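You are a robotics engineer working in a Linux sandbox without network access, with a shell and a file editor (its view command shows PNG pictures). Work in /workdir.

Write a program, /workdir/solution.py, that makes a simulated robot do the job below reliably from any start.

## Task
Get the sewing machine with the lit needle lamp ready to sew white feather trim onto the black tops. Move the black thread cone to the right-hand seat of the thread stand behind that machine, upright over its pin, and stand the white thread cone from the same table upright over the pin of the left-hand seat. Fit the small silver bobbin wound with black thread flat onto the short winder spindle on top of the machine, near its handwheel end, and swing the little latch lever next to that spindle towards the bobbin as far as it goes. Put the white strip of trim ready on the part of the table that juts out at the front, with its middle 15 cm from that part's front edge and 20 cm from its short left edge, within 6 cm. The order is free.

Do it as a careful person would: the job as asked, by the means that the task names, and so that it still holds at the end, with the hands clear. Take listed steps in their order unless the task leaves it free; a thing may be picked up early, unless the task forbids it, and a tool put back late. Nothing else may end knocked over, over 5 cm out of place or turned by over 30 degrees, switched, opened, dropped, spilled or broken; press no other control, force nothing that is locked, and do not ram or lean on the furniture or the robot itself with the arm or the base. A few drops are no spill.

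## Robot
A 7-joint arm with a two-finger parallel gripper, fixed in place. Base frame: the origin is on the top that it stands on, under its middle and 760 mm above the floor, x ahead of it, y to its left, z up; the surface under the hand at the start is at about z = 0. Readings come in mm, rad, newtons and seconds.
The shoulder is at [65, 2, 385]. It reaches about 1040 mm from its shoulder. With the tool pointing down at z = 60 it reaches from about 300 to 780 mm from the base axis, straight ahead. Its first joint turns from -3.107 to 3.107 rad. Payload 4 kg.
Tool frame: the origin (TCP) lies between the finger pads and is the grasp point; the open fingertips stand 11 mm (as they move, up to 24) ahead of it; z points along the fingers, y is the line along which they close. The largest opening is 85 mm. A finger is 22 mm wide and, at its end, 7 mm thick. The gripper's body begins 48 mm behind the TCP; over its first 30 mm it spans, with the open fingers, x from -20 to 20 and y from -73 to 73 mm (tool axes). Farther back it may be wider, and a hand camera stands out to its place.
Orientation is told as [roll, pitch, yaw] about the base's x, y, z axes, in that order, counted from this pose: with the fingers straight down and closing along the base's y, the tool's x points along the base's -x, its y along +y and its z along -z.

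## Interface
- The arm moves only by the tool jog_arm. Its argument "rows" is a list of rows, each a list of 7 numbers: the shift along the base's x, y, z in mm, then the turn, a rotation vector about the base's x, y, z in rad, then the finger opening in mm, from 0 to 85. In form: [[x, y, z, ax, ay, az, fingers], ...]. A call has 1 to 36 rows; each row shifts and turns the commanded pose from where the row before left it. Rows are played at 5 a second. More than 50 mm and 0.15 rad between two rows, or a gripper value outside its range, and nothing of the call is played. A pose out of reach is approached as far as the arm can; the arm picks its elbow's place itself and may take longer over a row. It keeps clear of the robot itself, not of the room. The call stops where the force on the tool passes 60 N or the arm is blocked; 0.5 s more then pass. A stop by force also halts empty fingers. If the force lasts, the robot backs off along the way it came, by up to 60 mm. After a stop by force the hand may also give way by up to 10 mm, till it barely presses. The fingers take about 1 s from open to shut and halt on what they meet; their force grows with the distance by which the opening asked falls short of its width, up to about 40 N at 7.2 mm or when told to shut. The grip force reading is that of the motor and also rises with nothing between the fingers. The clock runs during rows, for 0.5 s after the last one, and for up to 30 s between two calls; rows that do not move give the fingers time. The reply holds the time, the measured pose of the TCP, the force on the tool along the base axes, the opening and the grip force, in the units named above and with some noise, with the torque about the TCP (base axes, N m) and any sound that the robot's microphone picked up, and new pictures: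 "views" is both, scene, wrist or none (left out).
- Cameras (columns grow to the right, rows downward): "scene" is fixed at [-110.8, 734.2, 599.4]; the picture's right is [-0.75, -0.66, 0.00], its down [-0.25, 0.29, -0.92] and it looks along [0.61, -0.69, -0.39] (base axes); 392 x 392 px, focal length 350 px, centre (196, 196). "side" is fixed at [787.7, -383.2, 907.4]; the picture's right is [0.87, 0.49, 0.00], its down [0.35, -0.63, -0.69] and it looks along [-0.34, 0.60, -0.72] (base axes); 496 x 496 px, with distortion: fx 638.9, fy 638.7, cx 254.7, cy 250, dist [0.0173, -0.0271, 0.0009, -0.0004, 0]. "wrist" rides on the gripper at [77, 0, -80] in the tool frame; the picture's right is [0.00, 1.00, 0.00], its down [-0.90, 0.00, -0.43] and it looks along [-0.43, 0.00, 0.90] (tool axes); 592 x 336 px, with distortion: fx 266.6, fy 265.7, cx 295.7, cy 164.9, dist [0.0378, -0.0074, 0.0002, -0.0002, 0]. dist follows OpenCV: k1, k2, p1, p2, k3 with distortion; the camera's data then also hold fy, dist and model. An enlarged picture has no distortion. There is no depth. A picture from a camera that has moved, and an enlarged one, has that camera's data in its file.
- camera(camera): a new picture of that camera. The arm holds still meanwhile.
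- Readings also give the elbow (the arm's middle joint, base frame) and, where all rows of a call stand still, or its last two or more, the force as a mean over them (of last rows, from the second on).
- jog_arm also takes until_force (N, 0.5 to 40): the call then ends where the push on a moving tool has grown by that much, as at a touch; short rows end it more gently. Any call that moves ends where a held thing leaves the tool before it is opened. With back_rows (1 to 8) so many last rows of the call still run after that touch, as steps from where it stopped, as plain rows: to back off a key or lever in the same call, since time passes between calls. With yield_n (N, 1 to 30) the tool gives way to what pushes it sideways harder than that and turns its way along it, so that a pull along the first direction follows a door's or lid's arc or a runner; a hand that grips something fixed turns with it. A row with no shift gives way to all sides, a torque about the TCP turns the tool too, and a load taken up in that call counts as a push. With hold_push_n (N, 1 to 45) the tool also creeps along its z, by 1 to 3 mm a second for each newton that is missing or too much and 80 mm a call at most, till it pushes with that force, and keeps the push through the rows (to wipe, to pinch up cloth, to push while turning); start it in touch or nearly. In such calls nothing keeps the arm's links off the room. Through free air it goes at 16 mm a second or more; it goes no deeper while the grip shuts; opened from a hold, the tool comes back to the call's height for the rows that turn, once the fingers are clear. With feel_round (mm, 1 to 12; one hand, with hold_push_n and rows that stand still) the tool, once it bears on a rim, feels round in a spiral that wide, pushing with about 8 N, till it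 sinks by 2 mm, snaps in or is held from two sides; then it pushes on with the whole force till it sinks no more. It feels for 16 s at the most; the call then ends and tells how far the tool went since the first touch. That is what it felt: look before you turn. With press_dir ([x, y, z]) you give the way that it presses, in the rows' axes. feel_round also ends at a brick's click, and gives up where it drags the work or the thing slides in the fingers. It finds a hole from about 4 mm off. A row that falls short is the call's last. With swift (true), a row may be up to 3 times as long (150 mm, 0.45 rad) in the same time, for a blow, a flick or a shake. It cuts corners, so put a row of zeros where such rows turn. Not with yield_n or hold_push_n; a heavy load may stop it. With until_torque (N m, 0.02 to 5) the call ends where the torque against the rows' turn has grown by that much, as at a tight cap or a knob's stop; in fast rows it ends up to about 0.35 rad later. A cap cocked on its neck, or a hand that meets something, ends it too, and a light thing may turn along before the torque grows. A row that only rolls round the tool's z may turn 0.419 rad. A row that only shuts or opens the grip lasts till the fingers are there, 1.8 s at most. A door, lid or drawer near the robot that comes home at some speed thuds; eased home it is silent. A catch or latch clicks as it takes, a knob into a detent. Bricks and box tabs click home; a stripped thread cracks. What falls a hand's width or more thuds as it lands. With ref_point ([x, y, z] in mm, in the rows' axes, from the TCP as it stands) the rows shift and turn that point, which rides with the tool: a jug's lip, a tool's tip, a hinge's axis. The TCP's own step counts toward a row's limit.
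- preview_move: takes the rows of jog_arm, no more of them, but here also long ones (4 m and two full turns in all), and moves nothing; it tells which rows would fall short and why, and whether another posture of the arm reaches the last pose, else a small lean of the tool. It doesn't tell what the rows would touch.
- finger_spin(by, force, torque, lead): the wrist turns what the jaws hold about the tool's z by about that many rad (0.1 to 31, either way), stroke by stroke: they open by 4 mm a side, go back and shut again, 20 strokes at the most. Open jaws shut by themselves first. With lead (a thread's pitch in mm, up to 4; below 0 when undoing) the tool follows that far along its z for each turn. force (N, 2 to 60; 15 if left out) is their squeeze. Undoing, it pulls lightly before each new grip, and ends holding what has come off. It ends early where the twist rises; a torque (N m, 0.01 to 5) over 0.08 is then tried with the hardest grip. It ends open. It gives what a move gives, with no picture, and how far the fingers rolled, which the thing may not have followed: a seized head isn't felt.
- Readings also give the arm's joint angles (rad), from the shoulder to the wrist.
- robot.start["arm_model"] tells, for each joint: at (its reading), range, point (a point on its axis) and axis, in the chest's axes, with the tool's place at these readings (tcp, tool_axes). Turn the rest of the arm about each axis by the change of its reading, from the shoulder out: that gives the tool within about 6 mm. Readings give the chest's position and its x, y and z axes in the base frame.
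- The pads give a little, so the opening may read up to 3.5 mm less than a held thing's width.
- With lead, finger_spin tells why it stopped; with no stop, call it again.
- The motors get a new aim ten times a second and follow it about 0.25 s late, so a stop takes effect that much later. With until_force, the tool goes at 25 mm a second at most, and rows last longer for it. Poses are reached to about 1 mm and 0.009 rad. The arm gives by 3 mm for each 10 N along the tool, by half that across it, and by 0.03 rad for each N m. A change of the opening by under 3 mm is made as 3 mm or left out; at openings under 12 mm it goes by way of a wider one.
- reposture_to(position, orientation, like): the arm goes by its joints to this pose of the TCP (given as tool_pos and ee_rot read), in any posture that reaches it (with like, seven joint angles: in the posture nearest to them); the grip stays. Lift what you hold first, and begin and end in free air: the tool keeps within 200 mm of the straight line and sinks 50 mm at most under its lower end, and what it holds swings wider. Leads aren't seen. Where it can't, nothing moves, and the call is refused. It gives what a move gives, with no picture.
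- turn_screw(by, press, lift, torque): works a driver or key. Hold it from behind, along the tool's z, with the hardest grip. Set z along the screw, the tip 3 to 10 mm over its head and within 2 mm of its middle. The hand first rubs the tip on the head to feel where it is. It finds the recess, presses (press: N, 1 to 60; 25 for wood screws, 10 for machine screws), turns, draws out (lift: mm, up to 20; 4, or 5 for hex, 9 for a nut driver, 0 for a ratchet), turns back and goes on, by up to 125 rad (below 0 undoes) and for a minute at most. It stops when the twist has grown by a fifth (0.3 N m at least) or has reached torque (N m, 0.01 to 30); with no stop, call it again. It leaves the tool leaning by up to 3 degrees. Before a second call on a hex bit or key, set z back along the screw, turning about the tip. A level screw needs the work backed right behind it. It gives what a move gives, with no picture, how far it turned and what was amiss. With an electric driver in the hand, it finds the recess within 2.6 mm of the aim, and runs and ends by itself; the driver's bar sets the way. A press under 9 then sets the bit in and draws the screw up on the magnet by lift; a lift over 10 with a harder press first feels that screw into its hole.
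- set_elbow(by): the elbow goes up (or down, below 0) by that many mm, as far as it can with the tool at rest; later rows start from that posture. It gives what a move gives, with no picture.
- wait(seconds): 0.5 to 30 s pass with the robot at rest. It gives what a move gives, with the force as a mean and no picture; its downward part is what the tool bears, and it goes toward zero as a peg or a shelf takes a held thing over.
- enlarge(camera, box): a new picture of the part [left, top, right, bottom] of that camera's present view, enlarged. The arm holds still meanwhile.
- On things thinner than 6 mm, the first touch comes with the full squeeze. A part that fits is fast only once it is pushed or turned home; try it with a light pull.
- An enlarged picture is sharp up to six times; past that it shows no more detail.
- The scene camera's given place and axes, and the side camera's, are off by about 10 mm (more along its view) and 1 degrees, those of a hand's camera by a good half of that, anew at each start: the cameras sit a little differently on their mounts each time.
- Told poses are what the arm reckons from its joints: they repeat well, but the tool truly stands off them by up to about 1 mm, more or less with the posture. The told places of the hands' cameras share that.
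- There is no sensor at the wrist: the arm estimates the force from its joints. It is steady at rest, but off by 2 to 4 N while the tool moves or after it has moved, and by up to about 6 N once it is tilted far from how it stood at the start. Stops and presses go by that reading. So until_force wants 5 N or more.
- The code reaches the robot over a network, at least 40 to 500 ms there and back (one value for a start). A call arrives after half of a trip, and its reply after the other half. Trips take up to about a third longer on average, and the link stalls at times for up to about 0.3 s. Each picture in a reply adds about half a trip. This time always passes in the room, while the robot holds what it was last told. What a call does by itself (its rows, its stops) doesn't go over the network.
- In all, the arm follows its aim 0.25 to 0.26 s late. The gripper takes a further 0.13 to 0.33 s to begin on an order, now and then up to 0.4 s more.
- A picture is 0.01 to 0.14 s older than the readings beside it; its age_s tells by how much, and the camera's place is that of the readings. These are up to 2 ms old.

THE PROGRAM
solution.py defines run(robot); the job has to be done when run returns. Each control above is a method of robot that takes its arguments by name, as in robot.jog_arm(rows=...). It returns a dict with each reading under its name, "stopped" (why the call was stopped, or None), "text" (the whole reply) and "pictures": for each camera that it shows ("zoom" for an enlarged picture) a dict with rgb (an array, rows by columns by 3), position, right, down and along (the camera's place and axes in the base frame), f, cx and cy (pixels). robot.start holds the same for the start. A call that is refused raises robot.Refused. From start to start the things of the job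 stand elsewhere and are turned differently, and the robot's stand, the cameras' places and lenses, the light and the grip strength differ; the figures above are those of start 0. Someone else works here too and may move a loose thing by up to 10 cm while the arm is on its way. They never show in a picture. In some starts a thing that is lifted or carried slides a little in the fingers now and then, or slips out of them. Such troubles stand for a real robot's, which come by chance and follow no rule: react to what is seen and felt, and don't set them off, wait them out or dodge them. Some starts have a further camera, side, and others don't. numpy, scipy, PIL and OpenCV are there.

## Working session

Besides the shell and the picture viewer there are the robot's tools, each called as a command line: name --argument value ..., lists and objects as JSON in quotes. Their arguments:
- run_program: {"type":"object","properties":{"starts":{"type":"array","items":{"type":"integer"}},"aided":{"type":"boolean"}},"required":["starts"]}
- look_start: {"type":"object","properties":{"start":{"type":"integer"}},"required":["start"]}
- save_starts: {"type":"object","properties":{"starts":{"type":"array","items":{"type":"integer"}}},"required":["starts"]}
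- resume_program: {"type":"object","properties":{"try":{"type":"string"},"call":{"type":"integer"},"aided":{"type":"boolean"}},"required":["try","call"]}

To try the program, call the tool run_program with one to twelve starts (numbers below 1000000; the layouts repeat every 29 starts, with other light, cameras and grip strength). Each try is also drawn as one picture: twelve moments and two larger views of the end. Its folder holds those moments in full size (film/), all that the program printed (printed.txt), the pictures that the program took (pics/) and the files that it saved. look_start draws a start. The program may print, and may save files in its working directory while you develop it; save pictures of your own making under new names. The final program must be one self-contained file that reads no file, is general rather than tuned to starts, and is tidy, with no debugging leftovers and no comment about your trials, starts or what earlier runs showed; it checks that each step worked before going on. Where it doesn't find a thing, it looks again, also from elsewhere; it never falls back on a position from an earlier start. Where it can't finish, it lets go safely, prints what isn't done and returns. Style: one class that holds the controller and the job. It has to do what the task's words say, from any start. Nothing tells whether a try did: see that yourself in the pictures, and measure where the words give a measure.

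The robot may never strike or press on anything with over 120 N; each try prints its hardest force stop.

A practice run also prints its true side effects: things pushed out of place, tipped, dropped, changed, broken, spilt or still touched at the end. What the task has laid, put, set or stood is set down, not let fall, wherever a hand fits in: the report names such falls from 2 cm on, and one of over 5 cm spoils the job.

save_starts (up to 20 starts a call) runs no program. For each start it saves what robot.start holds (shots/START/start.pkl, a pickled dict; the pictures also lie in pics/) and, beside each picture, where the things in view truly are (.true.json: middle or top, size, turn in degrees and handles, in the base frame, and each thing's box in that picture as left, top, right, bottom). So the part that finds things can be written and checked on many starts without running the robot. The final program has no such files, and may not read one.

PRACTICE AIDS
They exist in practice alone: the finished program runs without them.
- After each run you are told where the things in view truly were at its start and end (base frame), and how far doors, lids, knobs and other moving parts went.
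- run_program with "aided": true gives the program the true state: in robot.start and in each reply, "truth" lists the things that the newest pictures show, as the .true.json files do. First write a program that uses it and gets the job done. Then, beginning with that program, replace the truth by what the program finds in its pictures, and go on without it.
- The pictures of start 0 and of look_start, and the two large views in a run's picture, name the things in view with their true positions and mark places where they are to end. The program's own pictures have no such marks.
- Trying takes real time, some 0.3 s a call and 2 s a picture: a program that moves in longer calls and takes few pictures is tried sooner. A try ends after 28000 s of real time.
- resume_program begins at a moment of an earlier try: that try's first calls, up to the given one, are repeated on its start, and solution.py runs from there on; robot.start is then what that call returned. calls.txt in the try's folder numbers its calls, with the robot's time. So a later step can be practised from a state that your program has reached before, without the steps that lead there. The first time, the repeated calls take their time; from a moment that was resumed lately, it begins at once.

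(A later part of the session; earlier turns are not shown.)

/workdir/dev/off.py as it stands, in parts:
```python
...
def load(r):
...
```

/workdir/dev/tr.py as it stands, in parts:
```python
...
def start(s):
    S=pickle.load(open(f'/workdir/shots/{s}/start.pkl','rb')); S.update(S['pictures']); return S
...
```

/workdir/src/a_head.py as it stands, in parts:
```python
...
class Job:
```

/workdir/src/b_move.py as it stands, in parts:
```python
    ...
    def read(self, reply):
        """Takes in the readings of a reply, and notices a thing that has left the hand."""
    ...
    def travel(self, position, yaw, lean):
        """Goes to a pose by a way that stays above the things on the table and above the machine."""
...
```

```bash
cd /workdir; cat dev/dbg.py dev/mk.sh dev/lg.py dev/ed.py dev/off.py; ls runs; ls runs/018_start2; cat runs/018_start2/printed.txt | tail -30
```

```text
# ---- development wrapper
import pickle, sys, traceback
class Dbg(Job):
    def __init__(s,robot):
        s.log=[]; s.lines=[]; s.truth=None; s.clock=0; s.ctx=''
        super().__init__(robot)
    def say(s,*a):
        s.lines.append(f'{s.clock:6.1f} '+' '.join(str(np.round(x,1)) if isinstance(x,(np.ndarray,float)) else str(x) for x in a))
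    def read(s,reply):
        s.clock=reply.get('clock',0); s.reply=reply
        st=reply.get('stopped'); who=[f.name for f in traceback.extract_stack()[:-1] if f.name not in('jog','read','<module>','run','attempt','wrapped_')][-2:]
        tr=[(t['name'][:6],t['centre'],t.get('tilt')) for t in reply.get('truth') or [] if t['name'] in('thread cone','bobbin','feather trim') and np.linalg.norm(np.subtract(t['centre'],reply['tool_pos']))<140]
        s.say('  .',*who,reply['tool_pos'],'w',reply['gripper_width'],(st or '')[:70],reply.get('heard') or '',tr or '')
        super().read(reply)
    def as_view(s,p):
        v=super().as_view(p); who=[f.name for f in traceback.extract_stack()[:-1] if f.name not in('look','look_from','<module>','run','attempt','wrapped_','look_closely','guesses')][-1]
        s.log.append(dict(tag=who,pic=dict(p),w=s.width,mount=s.mount.copy(),tcp=s.tcp,axes=s.axes,clock=s.clock,state={k:getattr(s,k,None) for k in('corner','back','left','facing','winder')}))
        s.say('PIC',len(s.log)-1,who); v.index=len(s.log)-1; return v
def _wrap(name):
    def wrapped_(s,*a,**k):
        r=getattr(Job,name)(s,*a,**k)
        def f(x):
            if isinstance(x,(list,tuple)): return [f(y) for y in x]
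            if isinstance(x,SimpleNamespace): return {k:f(v) for k,v in vars(x).items()} if not hasattr(x,'rgb') else x.index
            return np.round(x,2).tolist() if isinstance(x,(np.ndarray,float)) else x
        s.say('=',name,f(r)); return r
    setattr(Dbg,name,wrapped_)
for _n in [n for n in vars(Job) if n.endswith('_in') and n not in('tubes_in',) or n in('sweep_for_rings','adjust_mount','bobbin_is_fitted','bobbin_in_hand')]: _wrap(_n)
def run(robot):
    J=Dbg(robot); t=__import__('time').process_time()
    try: J.run()
    finally:
        J.say('mount',J.mount[:3],np.degrees(J.mount[3:]),'winder',J.winder,'seats',{k:np.round(v,1).tolist() for k,v in J.seats.items()})
        open('log.txt','w').write('\n'.join(J.lines)+'\n'); pickle.dump(J.log,open('log.pkl','wb'))
        print(J.lines[-1],'cpu',round(__import__('time').process_time()-t))
cd /workdir; cat src/[a-z]_*.py > solution.py; [ "$1" = d ] && cat dev/dbg.py >> solution.py; python -m py_compile solution.py && wc -l solution.py
import sys,glob,re
# compact view of a run's log: lg.py RUN [t0 t1] [all]
r=glob.glob(f'/workdir/runs/{sys.argv[1]}*')[0]; t0,t1=(float(sys.argv[2]),float(sys.argv[3])) if len(sys.argv)>3 else (0,1e9)
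for l in open(r+'/log.txt'):
    t=float(l.split()[0])
    if t0<=t<=t1 and ('all' in sys.argv or not re.search(r' \. .*(move|travel|fingers) \[[^]]*\] w [\d.]+\s*$',l)): print(re.sub(r'\.0\b','',re.sub(' +',' ',l.rstrip())).replace('stopped in row','STOP').replace('the force on the tool changed by as much as was ask','force')[:230])
import glob
def sub(old,new,count=1):
    hits=[f for f in sorted(glob.glob('/workdir/src/*.py')) if old in open(f).read()]
    assert len(hits)==1,(hits,old[:60]); s=open(hits[0]).read(); assert count!=1 or s.count(old)==1,(s.count(old),old[:60]); open(hits[0],'w').write(s.replace(old,new))
def fn(name,new):
    """replace method `name` (up to the next def / section line) by new text"""
    import re
    for f in sorted(glob.glob('/workdir/src/*.py')):
        s=open(f).read(); m=re.search(r'(    @staticmethod\n)?    def '+name+r'\(',s)
        if m:
            n=re.search(r'\n    (def |@|# ---)',s[m.end():]); end=m.end()+n.start()+1 if n else len(s)
            open(f,'w').write(s[:m.start()]+(new.strip('\n')+'\n\n' if new.strip() else '')+s[end:]); return
    raise KeyError(name)
import pickle,glob,numpy as np,cv2,time,os,re
np.set_printoptions(precision=2,suppress=True,linewidth=170)
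src=''.join(open(f).read() for f in sorted(glob.glob('/workdir/src/[a-y]_*.py')))
exec(compile(src,'src','exec'))
RUNS=['010_start12']+['011_start%d'%s for s in (1,2,4,6,7,41)]
def load(r):
    L=pickle.load(open(f'/workdir/runs/{r}/log.pkl','rb')); J=Job.__new__(Job); J.mount=np.zeros(6)
    J.tip_length=lambda w=None: 11+13*(1-(J.width/85)**2.6)
    Vs={}
    for e in L:
        if e['cam']!='wrist': continue
        J.width=e['w'] or 0; v=J.as_view(e['pic']); v.truth=e['truth']; v.e=e; Vs.setdefault(e['tag'],[]).append(v)
    T={}
    for e in L:
        for t in e['truth'] or []:
            if t['name']=='winder spindle' and 'top' not in t: continue
            T.setdefault(t['name'],t)
    return J,Vs,T
def logged(run):
    r=glob.glob(f'/workdir/runs/{run}*')[0]; L=pickle.load(open(r+'/log.pkl','rb')); J=Job.__new__(Job)
    def view(i):
        e=L[i]; J.width=e['w']; J.mount=e['mount']; J.tcp=e['tcp']; J.axes=e['axes']
        for k,x in e['state'].items(): setattr(J,k,x)
        return J.as_view(e['pic'])
    return J,L,view
002_start1
004_start0
005_start3
006_start3
007_start3
008_start3
009_start1
009_start12
009_start2
009_start4
009_start6
009_start7
010_start12
011_start1
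011_start2
011_start4
011_start41
011_start6
011_start7
012_start12
013_start1
014_start12
015_start1
016_start1
017_start1
018_start2
018_start41
018_start6
018_start7
calls.txt
film
film.png
log.pkl
log.txt
pics
printed.txt
solution.py
the white cone: it slipped out of the fingers
The machine is ready.
 282.2 mount [-2.2  0.8  7.6] [ 0.3 -0.2 -0. ] winder [647.1 270.9 227.5] seats {'right': [583.1, -68.9, 261.1], 'left': [724.9, 30.1, 260.5]} cpu 5
```

```bash
cd /workdir; python dev/lg.py 018_start2 140 240 all | cut -c1-200; tail -5 runs/018_start2/calls.txt | cut -c1-200
```

```text
 143.3 . seat_cone touch [725.4, 29.6, 346.9] w 54 STOP 22: force [('thread', [727, 29, 318], 0)]
 144.9 . release fingers [725.4, 29.5, 346.8] w 78 [('thread', [727, 29, 318], 0)]
 146.2 . seat_cone move [724.8, 29.7, 409.3] w 78 [('thread', [727, 29, 318], 0)]
 147.4 . travel move [713.2, 95.9, 451.9] w 81.9
 147.4 PIC 32 look_at_cone
 148.6 . travel move [658.4, 42.5, 451.2] w 81.9
 148.6 PIC 33 look_at_cone
 148.6 = cones_in [{'tube': [725.55, 28.32, 372.51], 'colour': 'white'}]
 152.3 . travel move [402.5, 356.2, 400.1] w 84.9
 152.3 PIC 34 look_down_on
 152.3 = dark_spots_in [[469.56, 342.92, 9], [457.66, 342.01, 9], [596.5, 541.09, 9], [573.96, 256.31, 9], [515.41, 246.6, 9], [440.1, 199.02, 9], [510.11, 226.54, 9], [604.69, 319.7, 9], [598.03, 305
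 152.3 PIC 35 find_bobbin
 152.3 = bobbin_in [474.3, 341.24, -8.14]
 155.2 . pick_bobbin travel [466.5, 346.6, 340.9] w 36.9
 157.1 . travel move [467.2, 346.6, 80.9] w 36.9 [('bobbin', [469, 345, 5], 0)]
 157.9 . pick_bobbin move [466.9, 346.4, 83.3] w 36.9 [('bobbin', [469, 345, 5], 0)]
 157.9 PIC 36 pick_bobbin
 157.9 = bobbin_in [470.22, 343.65, 10.01]
 159.2 . pick_bobbin move [467, 346.4, 40.2] w 36.9 [('bobbin', [469, 345, 5], 0)]
 159.2 PIC 37 pick_bobbin
 159.2 = bobbin_in [469.95, 344.17, 11.03]
 160.3 . pick_bobbin move [466, 348.3, 37.9] w 36.9 [('bobbin', [469, 345, 5], 0)]
 163 . pick_bobbin touch [468.2, 347.8, 25.9] w 26.7 STOP 10: force [('bobbin', [469, 345, 5], 0)]
 163.8 . pick_bobbin move [467.4, 347.2, 26.3] w 35.7 [('bobbin', [469, 345, 5], 0)]
 165.5 . grasp fingers [467.4, 347.2, 26.4] w 20.7 [('bobbin', [469, 345, 5], 0)]
 166.3 . fit_bobbin move [467.2, 346.9, 51.5] w 20.7 [('bobbin', [469, 345, 29], 0)]
 168.2 . fit_bobbin move [402.5, 386.3, 52.6] w 20.7 [('bobbin', [404, 384, 31], 1)]
 171.4 . fit_bobbin move [302.1, 285.6, 52.3] w 20.7 [('bobbin', [300, 283, 30], 0)]
 176.3 . fit_bobbin move [302, 285.3, 52.2] w 20.7 [('bobbin', [301, 288, 30], 0)]
 179.7 . fit_bobbin move [300.9, 286.6, 316.7] w 20.7 [('bobbin', [301, 290, 295], 0)]
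 182.7 . fit_bobbin move [644.2, 267.8, 315.4] w 20.7 [('bobbin', [647, 270, 293], 0)]
 184.3 . fit_bobbin move [644.9, 268.6, 277.8] w 20.7 [('bobbin', [647, 271, 256], 0)]
 184.3 PIC 38 bobbin_in_hand
 184.3 = bobbin_in [647.18, 269.86, 262.15]
 184.3 = bobbin_in_hand [2.64, -0.76, 24.63]
 185.4 . fit_bobbin move [644.1, 269, 270.3] w 20.7 [('bobbin', [646, 271, 248], 0)]
 187.6 . fit_bobbin touch [645.2, 269.5, 262.9] w 20.7 STOP 7: forcee [('bobbin', [647, 272, 241], 0)]
 195.8 . _run_code fit_bobbin [643.9, 268.1, 251.6] w 19.5 STOP 5: it sank and bears again, or is held from two sides; [('bobbin', [647, 272, 231], 0)]
 197.3 . release fingers [643.9, 268.1, 251.6] w 31.5 [('bobbin', [647, 272, 231], 0)]
 198.4 . fit_bobbin move [643.7, 267.5, 301.5] w 31.5 [('bobbin', [647, 272, 231], 0)]
 199.2 . travel move [651.6, 275.2, 309.1] w 31.5 [('bobbin', [647, 272, 231], 0)]
 199.2 PIC 39 bobbin_is_fitted
 199.2 = bobbin_is_fitted True
 200.9 . find_latch travel [651.5, 275.6, 340.1] w 85.2 [('bobbin', [647, 272, 231], 0)]
 203.7 . find_latch travel [451, 259.7, 389.9] w 85.2
 206.6 . travel move [620.2, 269.2, 320.3] w 85.2 [('bobbin', [647, 272, 231], 0)]
 206.6 PIC 40 find_latch
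 206.6 = latch_in [[613.04, 262.99, 238.5], [-0.69, 0.72, 0]]
 209.6 . swing_latch fingers [620.2, 269, 320.4] w 0 [('bobbin', [647, 272, 231], 0)]
 212.5 . swing_latch travel [449.6, 261.3, 389.2] w 0
 215.1 . swing_latch travel [602, 241.7, 340.1] w 0 [('bobbin', [647, 272, 231], 0)]
 216 . travel move [602, 242.6, 305.5] w 0 [('bobbin', [647, 272, 231], 0)]
 219.8 . swing_latch touch [601.4, 243, 260.5] w 0 [('bobbin', [647, 272, 231], 0)]
 224.3 . swing_latch touch [615.4, 251.8, 260.3] w 0 STOP 19: force click [('bobbin', [647, 272, 231], 0)]
 225.1 . swing_latch move [611.6, 248.6, 259.9] w 0 [('bobbin', [647, 272, 231], 0)]
 226.2 . swing_latch move [611.4, 247.9, 310.7] w 0 [('bobbin', [647, 272, 231], 0)]
 228.8 . find_latch travel [450.4, 260.2, 389.8] w 85.2
 231.8 . travel move [621, 270.1, 319] w 85.2 [('bobbin', [647, 272, 231], 0)]
 231.8 PIC 41 find_latch
 231.8 = latch_in [[623.42, 269.21, 238.5], [-0.39, 0.92, 0]]
 235.4 . look_from travel [451.2, 259.5, 390.7] w 85.2
 238 . travel move [266.3, 194.4, 399.5] w 85.2
 238 PIC 42 look_down_on
162 279.3 s jog_arm
163 280.6 s jog_arm
164 280.7 s camera
165 282.2 s jog_arm
166 282.4 s camera
```

View /workdir/runs/018_start2/film.png

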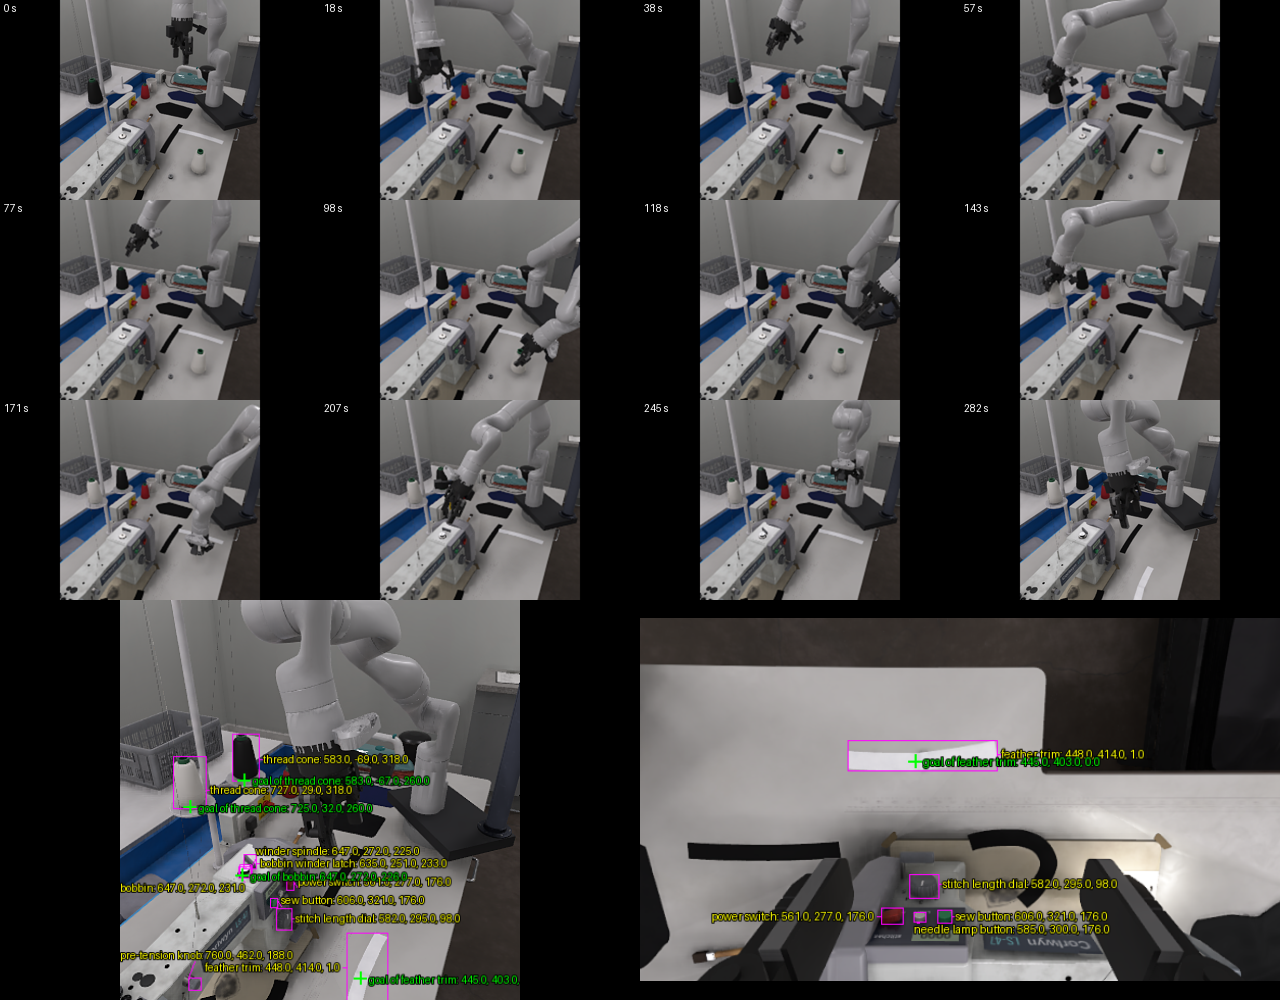

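```bash
cd /workdir; for r in 017_start1 018_start7 018_start41; do echo $r; grep -E "pick_bobbin (touch|move)|grasp fingers.*w 2[01]|bobbin_in_hand \[|fit_bobbin touch|_run_code fit_bobbin|swing_latch touch|latch_in" runs/$r/log.txt | sed 's/  */ /g; s/the force on the tool changed by as much as was ask/F/' | cut -c1-190; done
```

```text
017_start1
 126.1 . pick_bobbin move [482.6, 303.0, 82.0] w 36.0 [('bobbin', [486.0, 301.0, 5.0], 0)]
 127.2 . pick_bobbin move [480.1, 304.8, 40.4] w 36.0 [('bobbin', [486.0, 301.0, 5.0], 0)]
 128.1 . pick_bobbin move [481.8, 304.0, 38.2] w 36.0 [('bobbin', [486.0, 301.0, 5.0], 0)]
 130.7 . pick_bobbin touch [481.1, 303.5, 24.8] w 36.4 stopped in row 11: F [('bobbin', [486.0, 301.0, 5.0], 0)]
 131.4 . pick_bobbin move [481.5, 303.6, 27.0] w 36.0 [('bobbin', [486.0, 301.0, 5.0], 0)]
 133.0 . grasp fingers [481.4, 303.6, 27.1] w 20.8 [('bobbin', [485.0, 300.0, 5.0], 0)]
 150.0 = bobbin_in_hand [1.6, 0.04, 25.41]
 152.9 . fit_bobbin touch [643.4, 268.7, 263.7] w 20.8 stopped in row 7: Fe [('bobbin', [647.0, 273.0, 242.0], 1)]
 156.7 . _run_code fit_bobbin [642.8, 268.5, 252.8] w 20.8 stopped in row 5: it sank and bears again, or is held from two sides; [('bobbin', [647.0, 273.0, 231.0], 1)]
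 166.2 = latch_in [[598.4, 245.77, 238.17], [-1.0, -0.09, 0.0]]
 176.0 . swing_latch touch [606.6, 223.4, 259.1] w 0.0 [('bobbin', [647.0, 273.0, 231.0], 0)]
 180.6 . swing_latch touch [609.0, 252.2, 262.0] w 0.0 [('bobbin', [647.0, 273.0, 231.0], 0)]
 187.8 = latch_in [[612.19, 263.22, 238.17], [-0.7, 0.72, 0.0]]
 200.0 . swing_latch touch [600.6, 242.9, 259.8] w 0.0 [('bobbin', [647.0, 273.0, 231.0], 0)]
 204.5 . swing_latch touch [615.4, 252.6, 260.2] w 0.0 stopped in row 20: F click [('bobbin', [647.0, 273.0, 231.0], 0)]
 213.8 = latch_in [[623.4, 270.11, 238.17], [-0.38, 0.93, 0.0]]
018_start7
 134.8 . pick_bobbin move [442.0, 320.3, 82.0] w 35.5 [('bobbin', [446.0, 318.0, 5.0], 0)]
 136.1 . pick_bobbin move [443.9, 320.4, 40.2] w 35.5 [('bobbin', [446.0, 318.0, 5.0], 0)]
 137.4 . pick_bobbin move [444.7, 319.3, 38.2] w 35.5 [('bobbin', [446.0, 318.0, 5.0], 0)]
 140.2 . pick_bobbin touch [444.6, 319.4, 25.0] w 36.0 stopped in row 10: F [('bobbin', [446.0, 318.0, 5.0], 0)]
 141.1 . pick_bobbin move [444.4, 319.4, 26.7] w 35.5 [('bobbin', [446.0, 318.0, 5.0], 0)]
 159.8 = bobbin_in_hand [3.55, -0.14, 27.34]
 164.1 . fit_bobbin touch [645.4, 270.0, 263.8] w 19.2 stopped in row 8: Fe [('bobbin', [647.0, 272.0, 242.0], 1)]
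 167.4 . _run_code fit_bobbin [644.9, 270.3, 252.9] w 19.2 stopped in row 5: it sank and bears again, or is held from two sides; [('bobbin', [646.0, 272.0, 231.0], 0)]
 179.2 = latch_in [[612.65, 264.19, 238.34], [-0.69, 0.72, 0.0]]
 192.7 . swing_latch touch [600.6, 243.8, 260.1] w 0.0 [('bobbin', [646.0, 272.0, 231.0], 0)]
 197.4 . swing_latch touch [624.2, 259.2, 263.3] w 0.0 click [('bobbin', [646.0, 272.0, 231.0], 0)]
 206.5 = latch_in [[623.56, 270.88, 238.34], [-0.39, 0.92, 0.0]]
 220.4 . swing_latch touch [606.3, 255.6, 259.9] w 0.0 [('bobbin', [646.0, 272.0, 231.0], 0)]
 223.8 . swing_latch touch [613.6, 257.5, 259.7] w 0.0 stopped in row 13: F [('bobbin', [646.0, 272.0, 231.0], 0)]
 233.1 = latch_in [[623.06, 270.88, 238.34], [-0.39, 0.92, 0.0]]
018_start41
 151.7 . pick_bobbin move [351.1, 363.7, 81.3] w 35.6 [('bobbin', [356.0, 363.0, 5.0], 0)]
 152.9 . pick_bobbin move [353.4, 363.7, 41.5] w 35.6 [('bobbin', [356.0, 363.0, 5.0], 0)]
 154.1 . pick_bobbin move [352.1, 363.9, 37.5] w 35.6 [('bobbin', [356.0, 363.0, 5.0], 0)]
 156.8 . pick_bobbin touch [352.3, 364.3, 24.5] w 36.0 stopped in row 10: F [('bobbin', [356.0, 363.0, 5.0], 0)]
 157.7 . pick_bobbin move [352.1, 363.4, 27.1] w 35.6 [('bobbin', [356.0, 363.0, 5.0], 0)]
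 175.3 = bobbin_in_hand [3.4, -0.66, 25.27]
 178.4 . fit_bobbin touch [609.4, 234.9, 263.5] w 19.6 stopped in row 6: Fe [('bobbin', [612.0, 238.0, 242.0], 1)]
 190.6 . _run_code fit_bobbin [608.2, 234.3, 251.8] w 19.2 stopped in row 5: it sank and bears again, or is held from two sides; [('bobbin', [611.0, 237.0, 231.0], 0)]
 201.9 = latch_in [[576.8, 228.33, 237.27], [-0.7, 0.71, 0.0]]
 215.2 . swing_latch touch [565.9, 207.9, 258.1] w 0.0 [('bobbin', [611.0, 238.0, 231.0], 0)]
 219.8 . swing_latch touch [580.2, 218.8, 260.1] w 0.0 stopped in row 19: F click [('bobbin', [611.0, 238.0, 231.0], 0)]
 228.8 = latch_in [[587.99, 234.74, 237.27], [-0.38, 0.92, 0.0]]
```

```bash
cd /workdir; ls; ls dev shots | head -80; cat shots/0/*scene*.true.json | python -c "
import json,sys
d=json.load(sys.stdin)
for t in (d if isinstance(d,list) else d.get('things',d)): print(t)
" | cut -c1-260
```

```text
__pycache__
dev
pics
runs
shots
solution.py
src
start0
dev:
a.png
b.png
base.py
dbg.py
e1.py
e2.py
e3.py
e4.py
e5.py
e6.py
e7.py
e8.py
e9.py
ed.py
g1.py
lg.py
m_scene_0.png
m_scene_12.png
m_scene_24.png
m_side_0.png
m_side_12.png
m_side_24.png
m_wrist_0.png
m_wrist_12.png
m_wrist_24.png
mk.sh
mm.py
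mont.py
off.py
pv.py
t1.py
t2.py
t3.py
t4.py
t5.py
t6.py
tr.py

shots:
0
1
10
11
12
13
14
15
16
17
18
19
2
20
21
22
23
24
25
26
27
28
29
3
30
31
32
33
34
35
36
37
38
39
4
5
6
7
8
9cat: 'shots/0/*scene*.true.json': No such file or directory
Traceback (most recent call last):
  File "<string>", line 3, in <module>
    d=json.load(sys.stdin)
json.decoder.JSONDecodeError: Expecting value: line 1 column 1 (char 0)
```

```bash
cd /workdir; ls shots/0 shots/0/*; python - <<'E'
import json,glob
seen={}
for f in glob.glob('shots/0/**/*.true.json',recursive=True):
    d=json.load(open(f))
    for t in (d if isinstance(d,list) else d.get('things',d)):
        t={k:v for k,v in t.items() if k!='box'}
        seen[str(t)]=1
for s in seen: print(s[:250])
E
```

```text
shots/0/start.pkl

shots/0:
pics
start.pkl

shots/0/pics:
000_scene.json
000_scene.png
000_scene.true.json
000_side.json
000_side.png
000_side.true.json
000_wrist.json
000_wrist.png
000_wrist.true.json
{'name': 'thread cone', 'centre': [725.0, 32.0, 318.0], 'size': [68.0, 68.0, 115.0], 'yaw': -135.0, 'tilt': 0, 'foot_top_z': [260.0, 375.0]}
{'name': 'thread stand second seat', 'top': [583.0, -67.0, 260.0], 'size': [90.0, 90.0], 'yaw': -135.0}
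{'name': 'thread cone', 'centre': [310.0, 304.0, 58.0], 'size': [68.0, 68.0, 115.0], 'yaw': 16.0, 'tilt': 0, 'foot_top_z': [0.0, 115.0]}
{'name': 'thread stand first seat', 'top': [725.0, 32.0, 260.0], 'size': [90.0, 90.0], 'yaw': -135.0}
{'name': 'bobbin', 'centre': [371.0, 415.0, 5.0], 'size': [21.0, 21.0, 9.0], 'yaw': -125.0, 'tilt': 0, 'foot_top_z': [0.0, 9.0]}
{'name': 'winder spindle', 'top': [647.0, 272.0, 226.0], 'size': [24.0, 24.0], 'yaw': -135.0}
{'name': 'bobbin winder latch', 'centre': [629.0, 248.0, 233.0], 'handles': [[617.0, 260.0, 235.0]], 'moves': 'turns', 'axis': [0.0, 0.0, -1.0], 'pivot': [638.0, 236.0, 230.0], 'now': 0.0, 'shut_open': [0.0, 26.0]}
{'name': 'feather trim', 'centre': [212.0, 141.0, 1.0], 'corners': [[296.0, 46.0, 2.0], [315.0, 70.0, 1.0], [137.0, 241.0, 1.0], [114.0, 222.0, 1.0]], 'top_z': 2.0, 'own_corners': [[114.0, 222.0, 1.0], [296.0, 46.0, 2.0], [315.0, 70.0, 1.0], [137.0, 
{'name': 'sewing table front strip', 'top': [134.0, 120.0, 0.0], 'size': [1200.0, 250.0], 'yaw': -135.0}
```

```bash
cd /workdir; cat dev/pv.py; python dev/pv.py 018_start2 3 0.7 36-41
```

```text
import sys,pickle,cv2,numpy as np,glob
# usage: pv.py run cols scale idx...
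r=glob.glob(f'/workdir/runs/{sys.argv[1]}*')[0]; L=pickle.load(open(r+'/log.pkl','rb')); cols=int(sys.argv[2]); sc=float(sys.argv[3]); idx=[]
for a in sys.argv[4:]:
    if '-' in a: x,y=a.split('-'); idx+=list(range(int(x),min(int(y)+1,len(L))))
    else: idx.append(int(a))
w,h=int(592*sc),int(336*sc); M=np.zeros(((len(idx)+cols-1)//cols*h,cols*w,3),np.uint8)
for k,i in enumerate(idx):
    im=cv2.resize(np.ascontiguousarray(L[i]['pic']['rgb'][...,::-1]),(w,h),interpolation=cv2.INTER_AREA); cv2.putText(im,f"{i} {L[i]['tag']}",(4,14),0,0.45,(0,255,255),1); M[k//cols*h:k//cols*h+h,k%cols*w:k%cols*w+w]=im
cv2.imwrite('/workdir/dev/a.png',M)
```

View /workdir/dev/a.png

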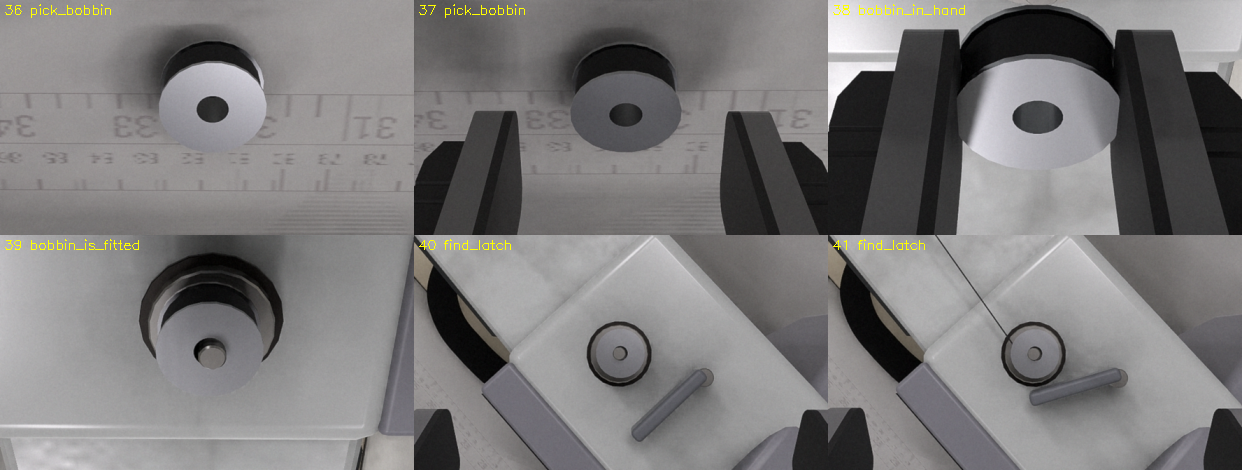

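```bash
cd /workdir; python dev/lg.py 018_start41 225 270 all | cut -c1-170; python dev/lg.py 018_start41 0 75 all | cut -c1-170
```

```text
 226 . find_latch travel [449.6, 259.1, 389.6] w 85.2
 228.8 . travel move [585.5, 235, 317.7] w 85.2 [('bobbin', [611, 238, 231], 0)]
 228.8 PIC 36 find_latch
 228.8 = latch_in [[587.99, 234.74, 237.27], [-0.38, 0.92, 0]]
 232.4 . look_from travel [449.5, 260.8, 390.7] w 85.2
 235.2 . travel move [217.1, 147.4, 399.6] w 85.2
 235.2 PIC 37 look_down_on
 236.4 . travel move [233.5, 165, 399.5] w 85.2
 237.4 . clear_hand fingers [233.4, 164.9, 399.7] w 85.2
 238.3 . _run_code clear_hand [231.9, 165.7, 409] w 85.2
 239.4 . clear_hand fingers [231.9, 165.7, 408.9] w 85.2
 240.3 . travel move [215.9, 148.3, 400.4] w 85.2
 240.3 PIC 38 look_down_on
 241.5 . travel move [233.6, 165.9, 399.7] w 85.2
 242.6 . clear_hand fingers [233.8, 165.9, 399.6] w 85.2
 243.4 . _run_code clear_hand [232, 166.5, 408.9] w 85.2
 244.5 . clear_hand fingers [232, 166.5, 408.8] w 85.2
 245.4 . travel move [216.9, 147.4, 400.6] w 85.2
 245.4 PIC 39 look_down_on
 247.4 . travel move [233.1, 165.6, 400.4] w 85.2
 248.4 . clear_hand fingers [233.1, 165.6, 400.3] w 85.2
 249.3 . _run_code clear_hand [231, 165.7, 410.2] w 85.2
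 250.4 . clear_hand fingers [231, 165.9, 410.3] w 85.2
 251.3 . travel move [217.1, 148.1, 399.8] w 85.2
 251.3 PIC 40 look_down_on
 252.7 . travel move [233.9, 166.5, 399.5] w 85.2
 254.5 . clear_hand fingers [233.9, 166.5, 398.5] w 85.2
 255.4 . _run_code clear_hand [232.2, 166.6, 408] w 85.2
 256.4 . clear_hand fingers [232.3, 166.6, 407.8] w 85.2
 256.4 mount [2.3 3.5 2.6] [ 0.2 0.4 -0.2] winder [611. 235.3 226.3] seats {'right': [547, -104.6, 259.1], 'left': [688.7, -5.6, 259.4]}
 0 . __init__ __init__ [419, -93.7, 489.6] w 85.2
 3.7 . _run_code take_posture [390.8, 238.4, 520.1] w 85.2
 19.2 . _run_code take_posture [390.6, 239.7, 519.9] w 85.2
 20.4 . travel move [389.5, 240.2, 520.2] w 85.2
 20.4 PIC 0 find_table
 20.4 = table_in [-45.59, [447.54, 612.38, 0]]
 22.4 . travel move [527.5, 252.5, 468.9] w 85.2
 22.4 PIC 1 find_winder
 24.2 . travel move [486.2, 135.9, 471] w 85.2
 24.2 PIC 2 find_winder
 24.2 = sweep_for_rings [[0.78, [606.99, 232.05, 222]], [0.41, [488.19, 146.85, 270]]]
 28.1 . calibrate_on_winder move [617.9, 219.2, 348.8] w 85.2
 28.1 PIC 3 calibrate_on_winder
 28.1 = adjust_mount 0
 31.4 . calibrate_on_winder move [633, 236.3, 351.6] w 85.2
 31.4 PIC 4 calibrate_on_winder
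 31.4 = adjust_mount 0.1
 35.2 . calibrate_on_winder move [610.6, 209.2, 414.6] w 85.2
 35.2 PIC 5 calibrate_on_winder
 35.2 = adjust_mount 0.4
 38.5 . calibrate_on_winder move [583.9, 225.5, 333.4] w 85.2
 38.5 PIC 6 calibrate_on_winder
 38.5 = adjust_mount 0.3
 41.6 . calibrate_on_winder move [576.5, 262.9, 322.2] w 85.2
 41.6 PIC 7 calibrate_on_winder
 41.6 = adjust_mount 0.3
 45.4 . calibrate_on_winder move [633.1, 260.6, 344.9] w 85.2
 45.4 PIC 8 calibrate_on_winder
 45.4 = adjust_mount 0.4
 50.2 . look_from travel [450.3, 262.1, 390.4] w 85.2
 54.9 . travel move [560.3, 73.7, 485.9] w 85.2
 54.9 PIC 9 look_at_stand
 56.4 . travel move [487.7, 3.3, 486.8] w 85.2
 56.4 PIC 10 look_at_stand
 56.4 = sweep_for_rings [[0.79, [547.08, -106.78, 258]], [0.51, [744.58, -34.28, 204]], [0.3, [642.08, -149.28, 282]]]
 58.7 . travel move [596.6, 108.2, 486] w 85.2
 58.7 PIC 11 look_at_stand
 60.3 . travel move [523.9, 37.6, 486.1] w 85.2
 60.3 PIC 12 look_at_stand
 60.3 = sweep_for_rings [[0.79, [547.79, -106.8, 258]], [0.5, [687.79, -4.3, 258]], [0.49, [752.79, -54.3, 180]]]
 62.5 . travel move [459.1, -80.8, 438.2] w 85.2
 62.5 PIC 13 measure_seat
 64.8 . travel move [523.6, -18.8, 439.1] w 85.2
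 64.8 PIC 14 measure_seat
 64.8 = cones_in []
 64.8 = seat_in [547.04, -104.58, 259.05]
 66.8 . travel move [676.7, 61.9, 447.9] w 82.4
 66.8 PIC 15 look_at_cone
 68.9 . travel move [623, 8.5, 448.6] w 82.4
 68.9 PIC 16 look_at_cone
 68.9 = cones_in [{'tube': [688.18, -4.88, 369.78], 'colour': 'black'}]
 71 . pick_cone move [686.8, -4.5, 409.8] w 82.4 [('thread', [689, -3, 318], 0)]
 71 PIC 17 pick_cone
```

```bash
cd /workdir; awk '$2>=228 && $2<=238' runs/018_start41/calls.txt | cut -c1-150; cp solution.py dev/sol_prev.py; cat > solution.py <<'E'
import numpy as np
def run(robot):
    s=robot.start
    print(s.get('tool_pos'),s.get('ee_rot'),s.get('joint angles'),s.get('elbow'))
    print(s.get('text'))
    print(robot.preview_move(rows=[[70,67,0,0,0,0,85]])['text'])
    print(robot.preview_move(rows=[[0,0,80,0,0,0,85]])['text'])
    r=robot.jog_arm(rows=[[35,33,0,0,0,0,85]]*2); print(r['text'])
E
```

```text
124 228.8 s jog_arm
125 229.0 s enlarge
126 232.4 s jog_arm
127 235.2 s jog_arm
128 235.4 s camera
129 236.4 s jog_arm
130 237.4 s jog_arm
```

resume_program --try "018_start41" --call 129

```text
start 41: the program ran to its end; ended at 238 s after 3 calls; force stops 0; side effects: none; picture: runs/019_start41/film.png
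truly, at the start (base frame, mm): thread cone middle [689.0, -3.0, 318.0], turned -135.0 degrees; thread stand second seat top [548.0, -102.0, 260.0], turned -135.0 degrees; thread cone middle [242.0, 315.0, 58.0], turned -76.0 degrees; thread stand first seat top [689.0, -3.0, 260.0], turned -135.0 degrees; bobbin middle [356.0, 363.0, 5.0], turned 18.0 degrees; winder spindle top [612.0, 237.0, 226.0], turned -135.0 degrees; bobbin winder latch middle [593.0, 212.0, 233.0], turned to 0.0 degrees (shut 0.0, open 26.0); feather trim middle [177.0, 106.0, 1.0], its own corners [[78.0, 186.0, 1.0], [261.0, 11.0, 2.0], [279.0, 35.0, 1.0], [101.0, 206.0, 1.0]], 100% lying open; sewing table front strip top [99.0, 85.0, 0.0], turned -135.0 degrees; handwheel middle [511.0, 137.0, 150.0], turned to 0.0 degrees (shut 0.0, open 360.0)
truly, at the end (base frame, mm): thread cone middle [548.0, -103.0, 318.0], turned -135.0 degrees; thread stand second seat top [548.0, -102.0, 260.0], turned -135.0 degrees; thread cone middle [691.0, -6.0, 318.0], turned -76.0 degrees; thread stand first seat top [689.0, -3.0, 260.0], turned -135.0 degrees; bobbin middle [611.0, 238.0, 231.0], turned 113.0 degrees; winder spindle top [612.0, 237.0, 226.0], turned -135.0 degrees; bobbin winder latch middle [600.0, 215.0, 233.0], turned to 26.0 degrees (shut 0.0, open 26.0); feather trim middle [177.0, 106.0, 1.0], its own corners [[78.0, 186.0, 1.0], [261.0, 11.0, 2.0], [279.0, 35.0, 1.0], [101.0, 206.0, 1.0]], 100% lying open; sewing table front strip top [99.0, 85.0, 0.0], turned -135.0 degrees; handwheel middle [511.0, 137.0, 150.0], turned to 0.0 degrees (shut 0.0, open 360.0); power switch middle [525.0, 242.0, 176.0], turned to 14.0 degrees (shut -14.0, open 14.0); needle lamp button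 middle [550.0, 265.0, 176.0], slid to -0.0 (shut 0.0, open 3.0); sew button middle [570.0, 285.0, 176.0], slid to -0.0 (shut 0.0, open 3.0); winder spindle middle [612.0, 237.0, 225.0], turned to -314.6 degrees (shut 0.0, open 360.0); feather trim middle [331.0, 65.0, 1.0], its own corners [[409.0, 169.0, 1.0], [227.0, -13.0, 1.0], [247.0, -36.0, 1.0], [432.0, 149.0, 1.0]], 100% lying open; stitch length dial middle [546.0, 260.0, 98.0], turned to 0.0 degrees (shut -90.0, open 90.0)
truly, parts that move: bobbin winder latch turns from 0 (shut) to 26 (open) degrees: 0 at the start, 0 to 26 on the way, 26 at the end; handwheel turns from 0 (shut) to 360 (open) degrees: 0 at the start, 0 to 0 on the way, 0 at the end; winder spindle turns from 0 (shut) to 360 (open) degrees: 0 at the start, -314.6 to 0 on the way, -314.6 at the end; power switch turns from -14 (shut) to 14 (open) degrees: 14 at the start, 14 to 14 on the way, 14 at the end; needle lamp button slides from 0 (shut) to 3 (open) mm: -0 at the start, -0 to -0 on the way, -0 at the end; sew button slides from 0 (shut) to 3 (open) mm: -0 at the start, -0 to -0 on the way, -0 at the end; stitch length dial turns from -90 (shut) to 90 (open) degrees: 0 at the start, 0 to 0 on the way, 0 at the end; pre-tension knob turns from 0 (shut) to 180 (open) degrees: 90 at the start, 90 to 90 on the way, 90 at the end
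[233.4, 164.9, 399.6] [0.0, 0.26, -0.796] [-0.047, 1.34, -2.625, 2.002, -2.405, -2.051, 3.061] [468.3, -36.0, 484.0]
clock: 236.4
tool_pos: [233.4, 164.9, 399.6]
ee_rot: [0.0, 0.26, -0.796]
ft_force: [-0.1, -0.3, 1.1]
wrist_torque: [-0.02, -0.13, 0.17]
gripper_width: 85.2
grasp_force: 0.1
joint angles: [-0.047, 1.34, -2.625, 2.002, -2.405, -2.051, 3.061]
elbow: [468.3, -36.0, 484.0]
out of reach, approached as far as the arm can: row 1 (row 1: joint 6, 7 at its end (1 is at the shoulder); short by 16.0 mm and 0.0 rad)
joints allow a turn about the tool's z of: [6.283, 0.0]
chest position: [0.0, -0.0, 384.8]
chest axes: [[1.0, 0.0, 0.0], [0.0, 1.0, 0.0], [0.0, 0.0, 1.0]]
would fall short: row 1 (row 1: joint 6, 7 at its end (1 is at the shoulder); short by 95.0 mm and 0.0 rad; another posture of the arm reaches the last pose)
would fall short: row 1 (row 1: joint 6, 7 at its end (1 is at the shoulder); short by 71.0 mm and 0.0 rad; another posture of the arm reaches the last pose)
clock: 237.6
tool_pos: [234.0, 167.9, 398.8]
ee_rot: [0.002, 0.26, -0.796]
ft_force: [0.5, -0.2, 0.7]
wrist_torque: [0.06, -0.01, 0.13]
gripper_width: 85.2
grasp_force: 0.1
joint angles: [-0.04, 1.342, -2.62, 2.002, -2.396, -2.049, 3.063]
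elbow: [468.1, -33.9, 483.0]
out of reach, approached as far as the arm can: row 1 (row 1: joint 6, 7 at its end (1 is at the shoulder); short by 46.0 mm and 0.0 rad)
joints allow a turn about the tool's z of: [6.283, 0.0]
chest position: [0.0, -0.0, 384.8]
chest axes: [[1.0, 0.0, 0.0], [0.0, 1.0, 0.0], [0.0, 0.0, 1.0]]
```

```bash
cd /workdir; cat src/[a-y]_*.py > solution.py; cat >> solution.py <<'E'

class R:
    def __init__(s,r): s.r=r
    def __getattr__(s,k): return getattr(s.r,k)
    def jog_arm(s,rows,**k):
        for i in range(0,len(rows),2):
            r=s.r.jog_arm(rows=rows[i:i+2],**k); print(np.round(r['tool_pos']),np.round(np.degrees(r['ee_rot'])),np.round(r['joint angles'],2),np.round(r['elbow']))
        return r
def run(robot):
    J=Job.__new__(Job); J.robot=R(robot); J.held=None; J.opening=85; J.read(robot.start); J.yaw,J.lean=J.angles[0],-J.angles[1]
    print(robot.start['joint angles'],J.angles)
    J.travel(np.array([217.,147,400]),-45.6,-15)
E
```

```text
(no output)
```

resume_program --try "018_start41" --call 124

```text
start 41: the program ran to its end; ended at 241 s after 11 calls; force stops 0; side effects: none; picture: runs/020_start41/film.png
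truly, at the start (base frame, mm): thread cone middle [689.0, -3.0, 318.0], turned -135.0 degrees; thread stand second seat top [548.0, -102.0, 260.0], turned -135.0 degrees; thread cone middle [242.0, 315.0, 58.0], turned -76.0 degrees; thread stand first seat top [689.0, -3.0, 260.0], turned -135.0 degrees; bobbin middle [356.0, 363.0, 5.0], turned 18.0 degrees; winder spindle top [612.0, 237.0, 226.0], turned -135.0 degrees; bobbin winder latch middle [593.0, 212.0, 233.0], turned to 0.0 degrees (shut 0.0, open 26.0); feather trim middle [177.0, 106.0, 1.0], its own corners [[78.0, 186.0, 1.0], [261.0, 11.0, 2.0], [279.0, 35.0, 1.0], [101.0, 206.0, 1.0]], 100% lying open; sewing table front strip top [99.0, 85.0, 0.0], turned -135.0 degrees; handwheel middle [511.0, 137.0, 150.0], turned to 0.0 degrees (shut 0.0, open 360.0)
truly, at the end (base frame, mm): thread cone middle [548.0, -103.0, 318.0], turned -135.0 degrees; thread stand second seat top [548.0, -102.0, 260.0], turned -135.0 degrees; thread cone middle [691.0, -6.0, 318.0], turned -76.0 degrees; thread stand first seat top [689.0, -3.0, 260.0], turned -135.0 degrees; bobbin middle [611.0, 238.0, 231.0], turned 113.0 degrees; winder spindle top [612.0, 237.0, 226.0], turned -135.0 degrees; bobbin winder latch middle [600.0, 215.0, 233.0], turned to 26.0 degrees (shut 0.0, open 26.0); feather trim middle [177.0, 106.0, 1.0], its own corners [[78.0, 186.0, 1.0], [261.0, 11.0, 2.0], [279.0, 35.0, 1.0], [101.0, 206.0, 1.0]], 100% lying open; sewing table front strip top [99.0, 85.0, 0.0], turned -135.0 degrees; handwheel middle [511.0, 137.0, 150.0], turned to 0.0 degrees (shut 0.0, open 360.0); power switch middle [525.0, 242.0, 176.0], turned to 14.0 degrees (shut -14.0, open 14.0); needle lamp button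 middle [550.0, 265.0, 176.0], slid to -0.0 (shut 0.0, open 3.0); feather trim middle [331.0, 65.0, 1.0], its own corners [[409.0, 169.0, 1.0], [227.0, -13.0, 1.0], [247.0, -36.0, 1.0], [432.0, 149.0, 1.0]], 100% lying open; sew button middle [570.0, 285.0, 176.0], slid to -0.0 (shut 0.0, open 3.0); winder spindle middle [612.0, 237.0, 225.0], turned to -314.6 degrees (shut 0.0, open 360.0)
truly, parts that move: bobbin winder latch turns from 0 (shut) to 26 (open) degrees: 0 at the start, 0 to 26 on the way, 26 at the end; handwheel turns from 0 (shut) to 360 (open) degrees: 0 at the start, 0 to 0 on the way, 0 at the end; winder spindle turns from 0 (shut) to 360 (open) degrees: 0 at the start, -314.6 to 0 on the way, -314.6 at the end; power switch turns from -14 (shut) to 14 (open) degrees: 14 at the start, 14 to 14 on the way, 14 at the end; needle lamp button slides from 0 (shut) to 3 (open) mm: -0 at the start, -0 to -0 on the way, -0 at the end; sew button slides from 0 (shut) to 3 (open) mm: -0 at the start, -0 to -0 on the way, -0 at the end; stitch length dial turns from -90 (shut) to 90 (open) degrees: 0 at the start, 0 to 0 on the way, 0 at the end; pre-tension knob turns from 0 (shut) to 180 (open) degrees: 90 at the start, 90 to 90 on the way, 90 at the end
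[-0.166, 0.836, -1.302, 1.709, -1.754, -1.194, 1.646] [-1.79163903e+02  2.99083969e+01  1.14591559e-01]
[560. 240. 332.] [   0.   25. -167.] [-0.26  0.85 -1.42  1.7  -1.88 -1.19  1.95] [358. -90. 668.]
[536. 244. 345.] [  -0.   19. -155.] [-0.29  0.88 -1.52  1.64 -2.   -1.27  2.23] [ 363. -102.  658.]
[511. 249. 358.] [  -0.   14. -143.] [-0.27  0.92 -1.6   1.57 -2.08 -1.4   2.47] [ 374. -101.  646.]
[487. 253. 371.] [  -0.    8. -131.] [-0.22  0.93 -1.63  1.48 -2.14 -1.54  2.69] [383. -85. 640.]
[462. 258. 384.] [  -0.    3. -118.] [-0.14  0.93 -1.65  1.42 -2.18 -1.67  2.88] [389. -60. 640.]
[450. 260. 391.] [  -0.    0. -112.] [-0.1   0.93 -1.65  1.38 -2.2  -1.74  2.96] [390. -45. 642.]
[403. 238. 393.] [  0.   3. -99.] [-0.23  0.92 -1.8   1.59 -2.23 -1.69  3.06] [380. -88. 644.]
[357. 215. 394.] [  1.   6. -85.] [-0.26  1.07 -2.08  1.76 -2.18 -1.8   3.06] [ 410. -109.  592.]
[310. 192. 396.] [  0.   9. -72.] [-0.23  1.19 -2.31  1.88 -2.22 -1.91  3.06] [ 434. -105.  546.]
[264. 169. 398.] [  0.  12. -59.] [-0.18  1.26 -2.49  1.98 -2.33 -1.98  3.06] [451. -88. 515.]
[217. 148. 399.] [  0.  15. -45.] [-0.11  1.3  -2.63  2.05 -2.46 -1.99  3.06] [461. -61. 499.]
```

```bash
cd /workdir
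python - <<'E'
import pickle,numpy as np
s=pickle.load(open('shots/0/start.pkl','rb'))
m=s['arm_model']
print(type(m)); 
for k,v in (m.items() if isinstance(m,dict) else enumerate(m)):
    if isinstance(v,list) and isinstance(v[0],dict):
        for j in v: print(j)
    else: print(k,v)
E
```

```text
<class 'dict'>
at [2.045, -0.44942, 1.2329, 1.30708, 0.4592, 1.95285, 2.47784]
range [[-3.05433, 3.05433], [-2.19911, 2.19911], [-3.05433, 3.05433], [0.03491, 2.53073], [-3.05433, 3.05433], [-2.04204, 2.04204], [-3.05433, 3.05433]]
point [[60.0, 0.0, -128.3], [64.8, 2.5, 0.0], [112.2, -75.9, 189.5], [149.6, -153.4, 381.6], [297.5, -30.4, 462.2], [374.7, 30.3, 501.8], [374.9, 30.4, 334.3]]
axis [[0.0, 0.0, 1.0], [-0.8896, -0.4567, 0.0], [-0.1984, 0.3865, -0.9007], [-0.683, 0.6046, 0.4099], [-0.7304, -0.5716, -0.3738], [-0.6159, 0.7878, -0.0013], [-0.0017, 0.0004, 1.0]]
slides [False, False, False, False, False, False, False]
tcp [375.1, 30.3, 192.3]
tool_axes [[-1.0, 0.0001, -0.0017], [0.0001, 1.0, -0.0004], [0.0017, -0.0004, -1.0]]
```

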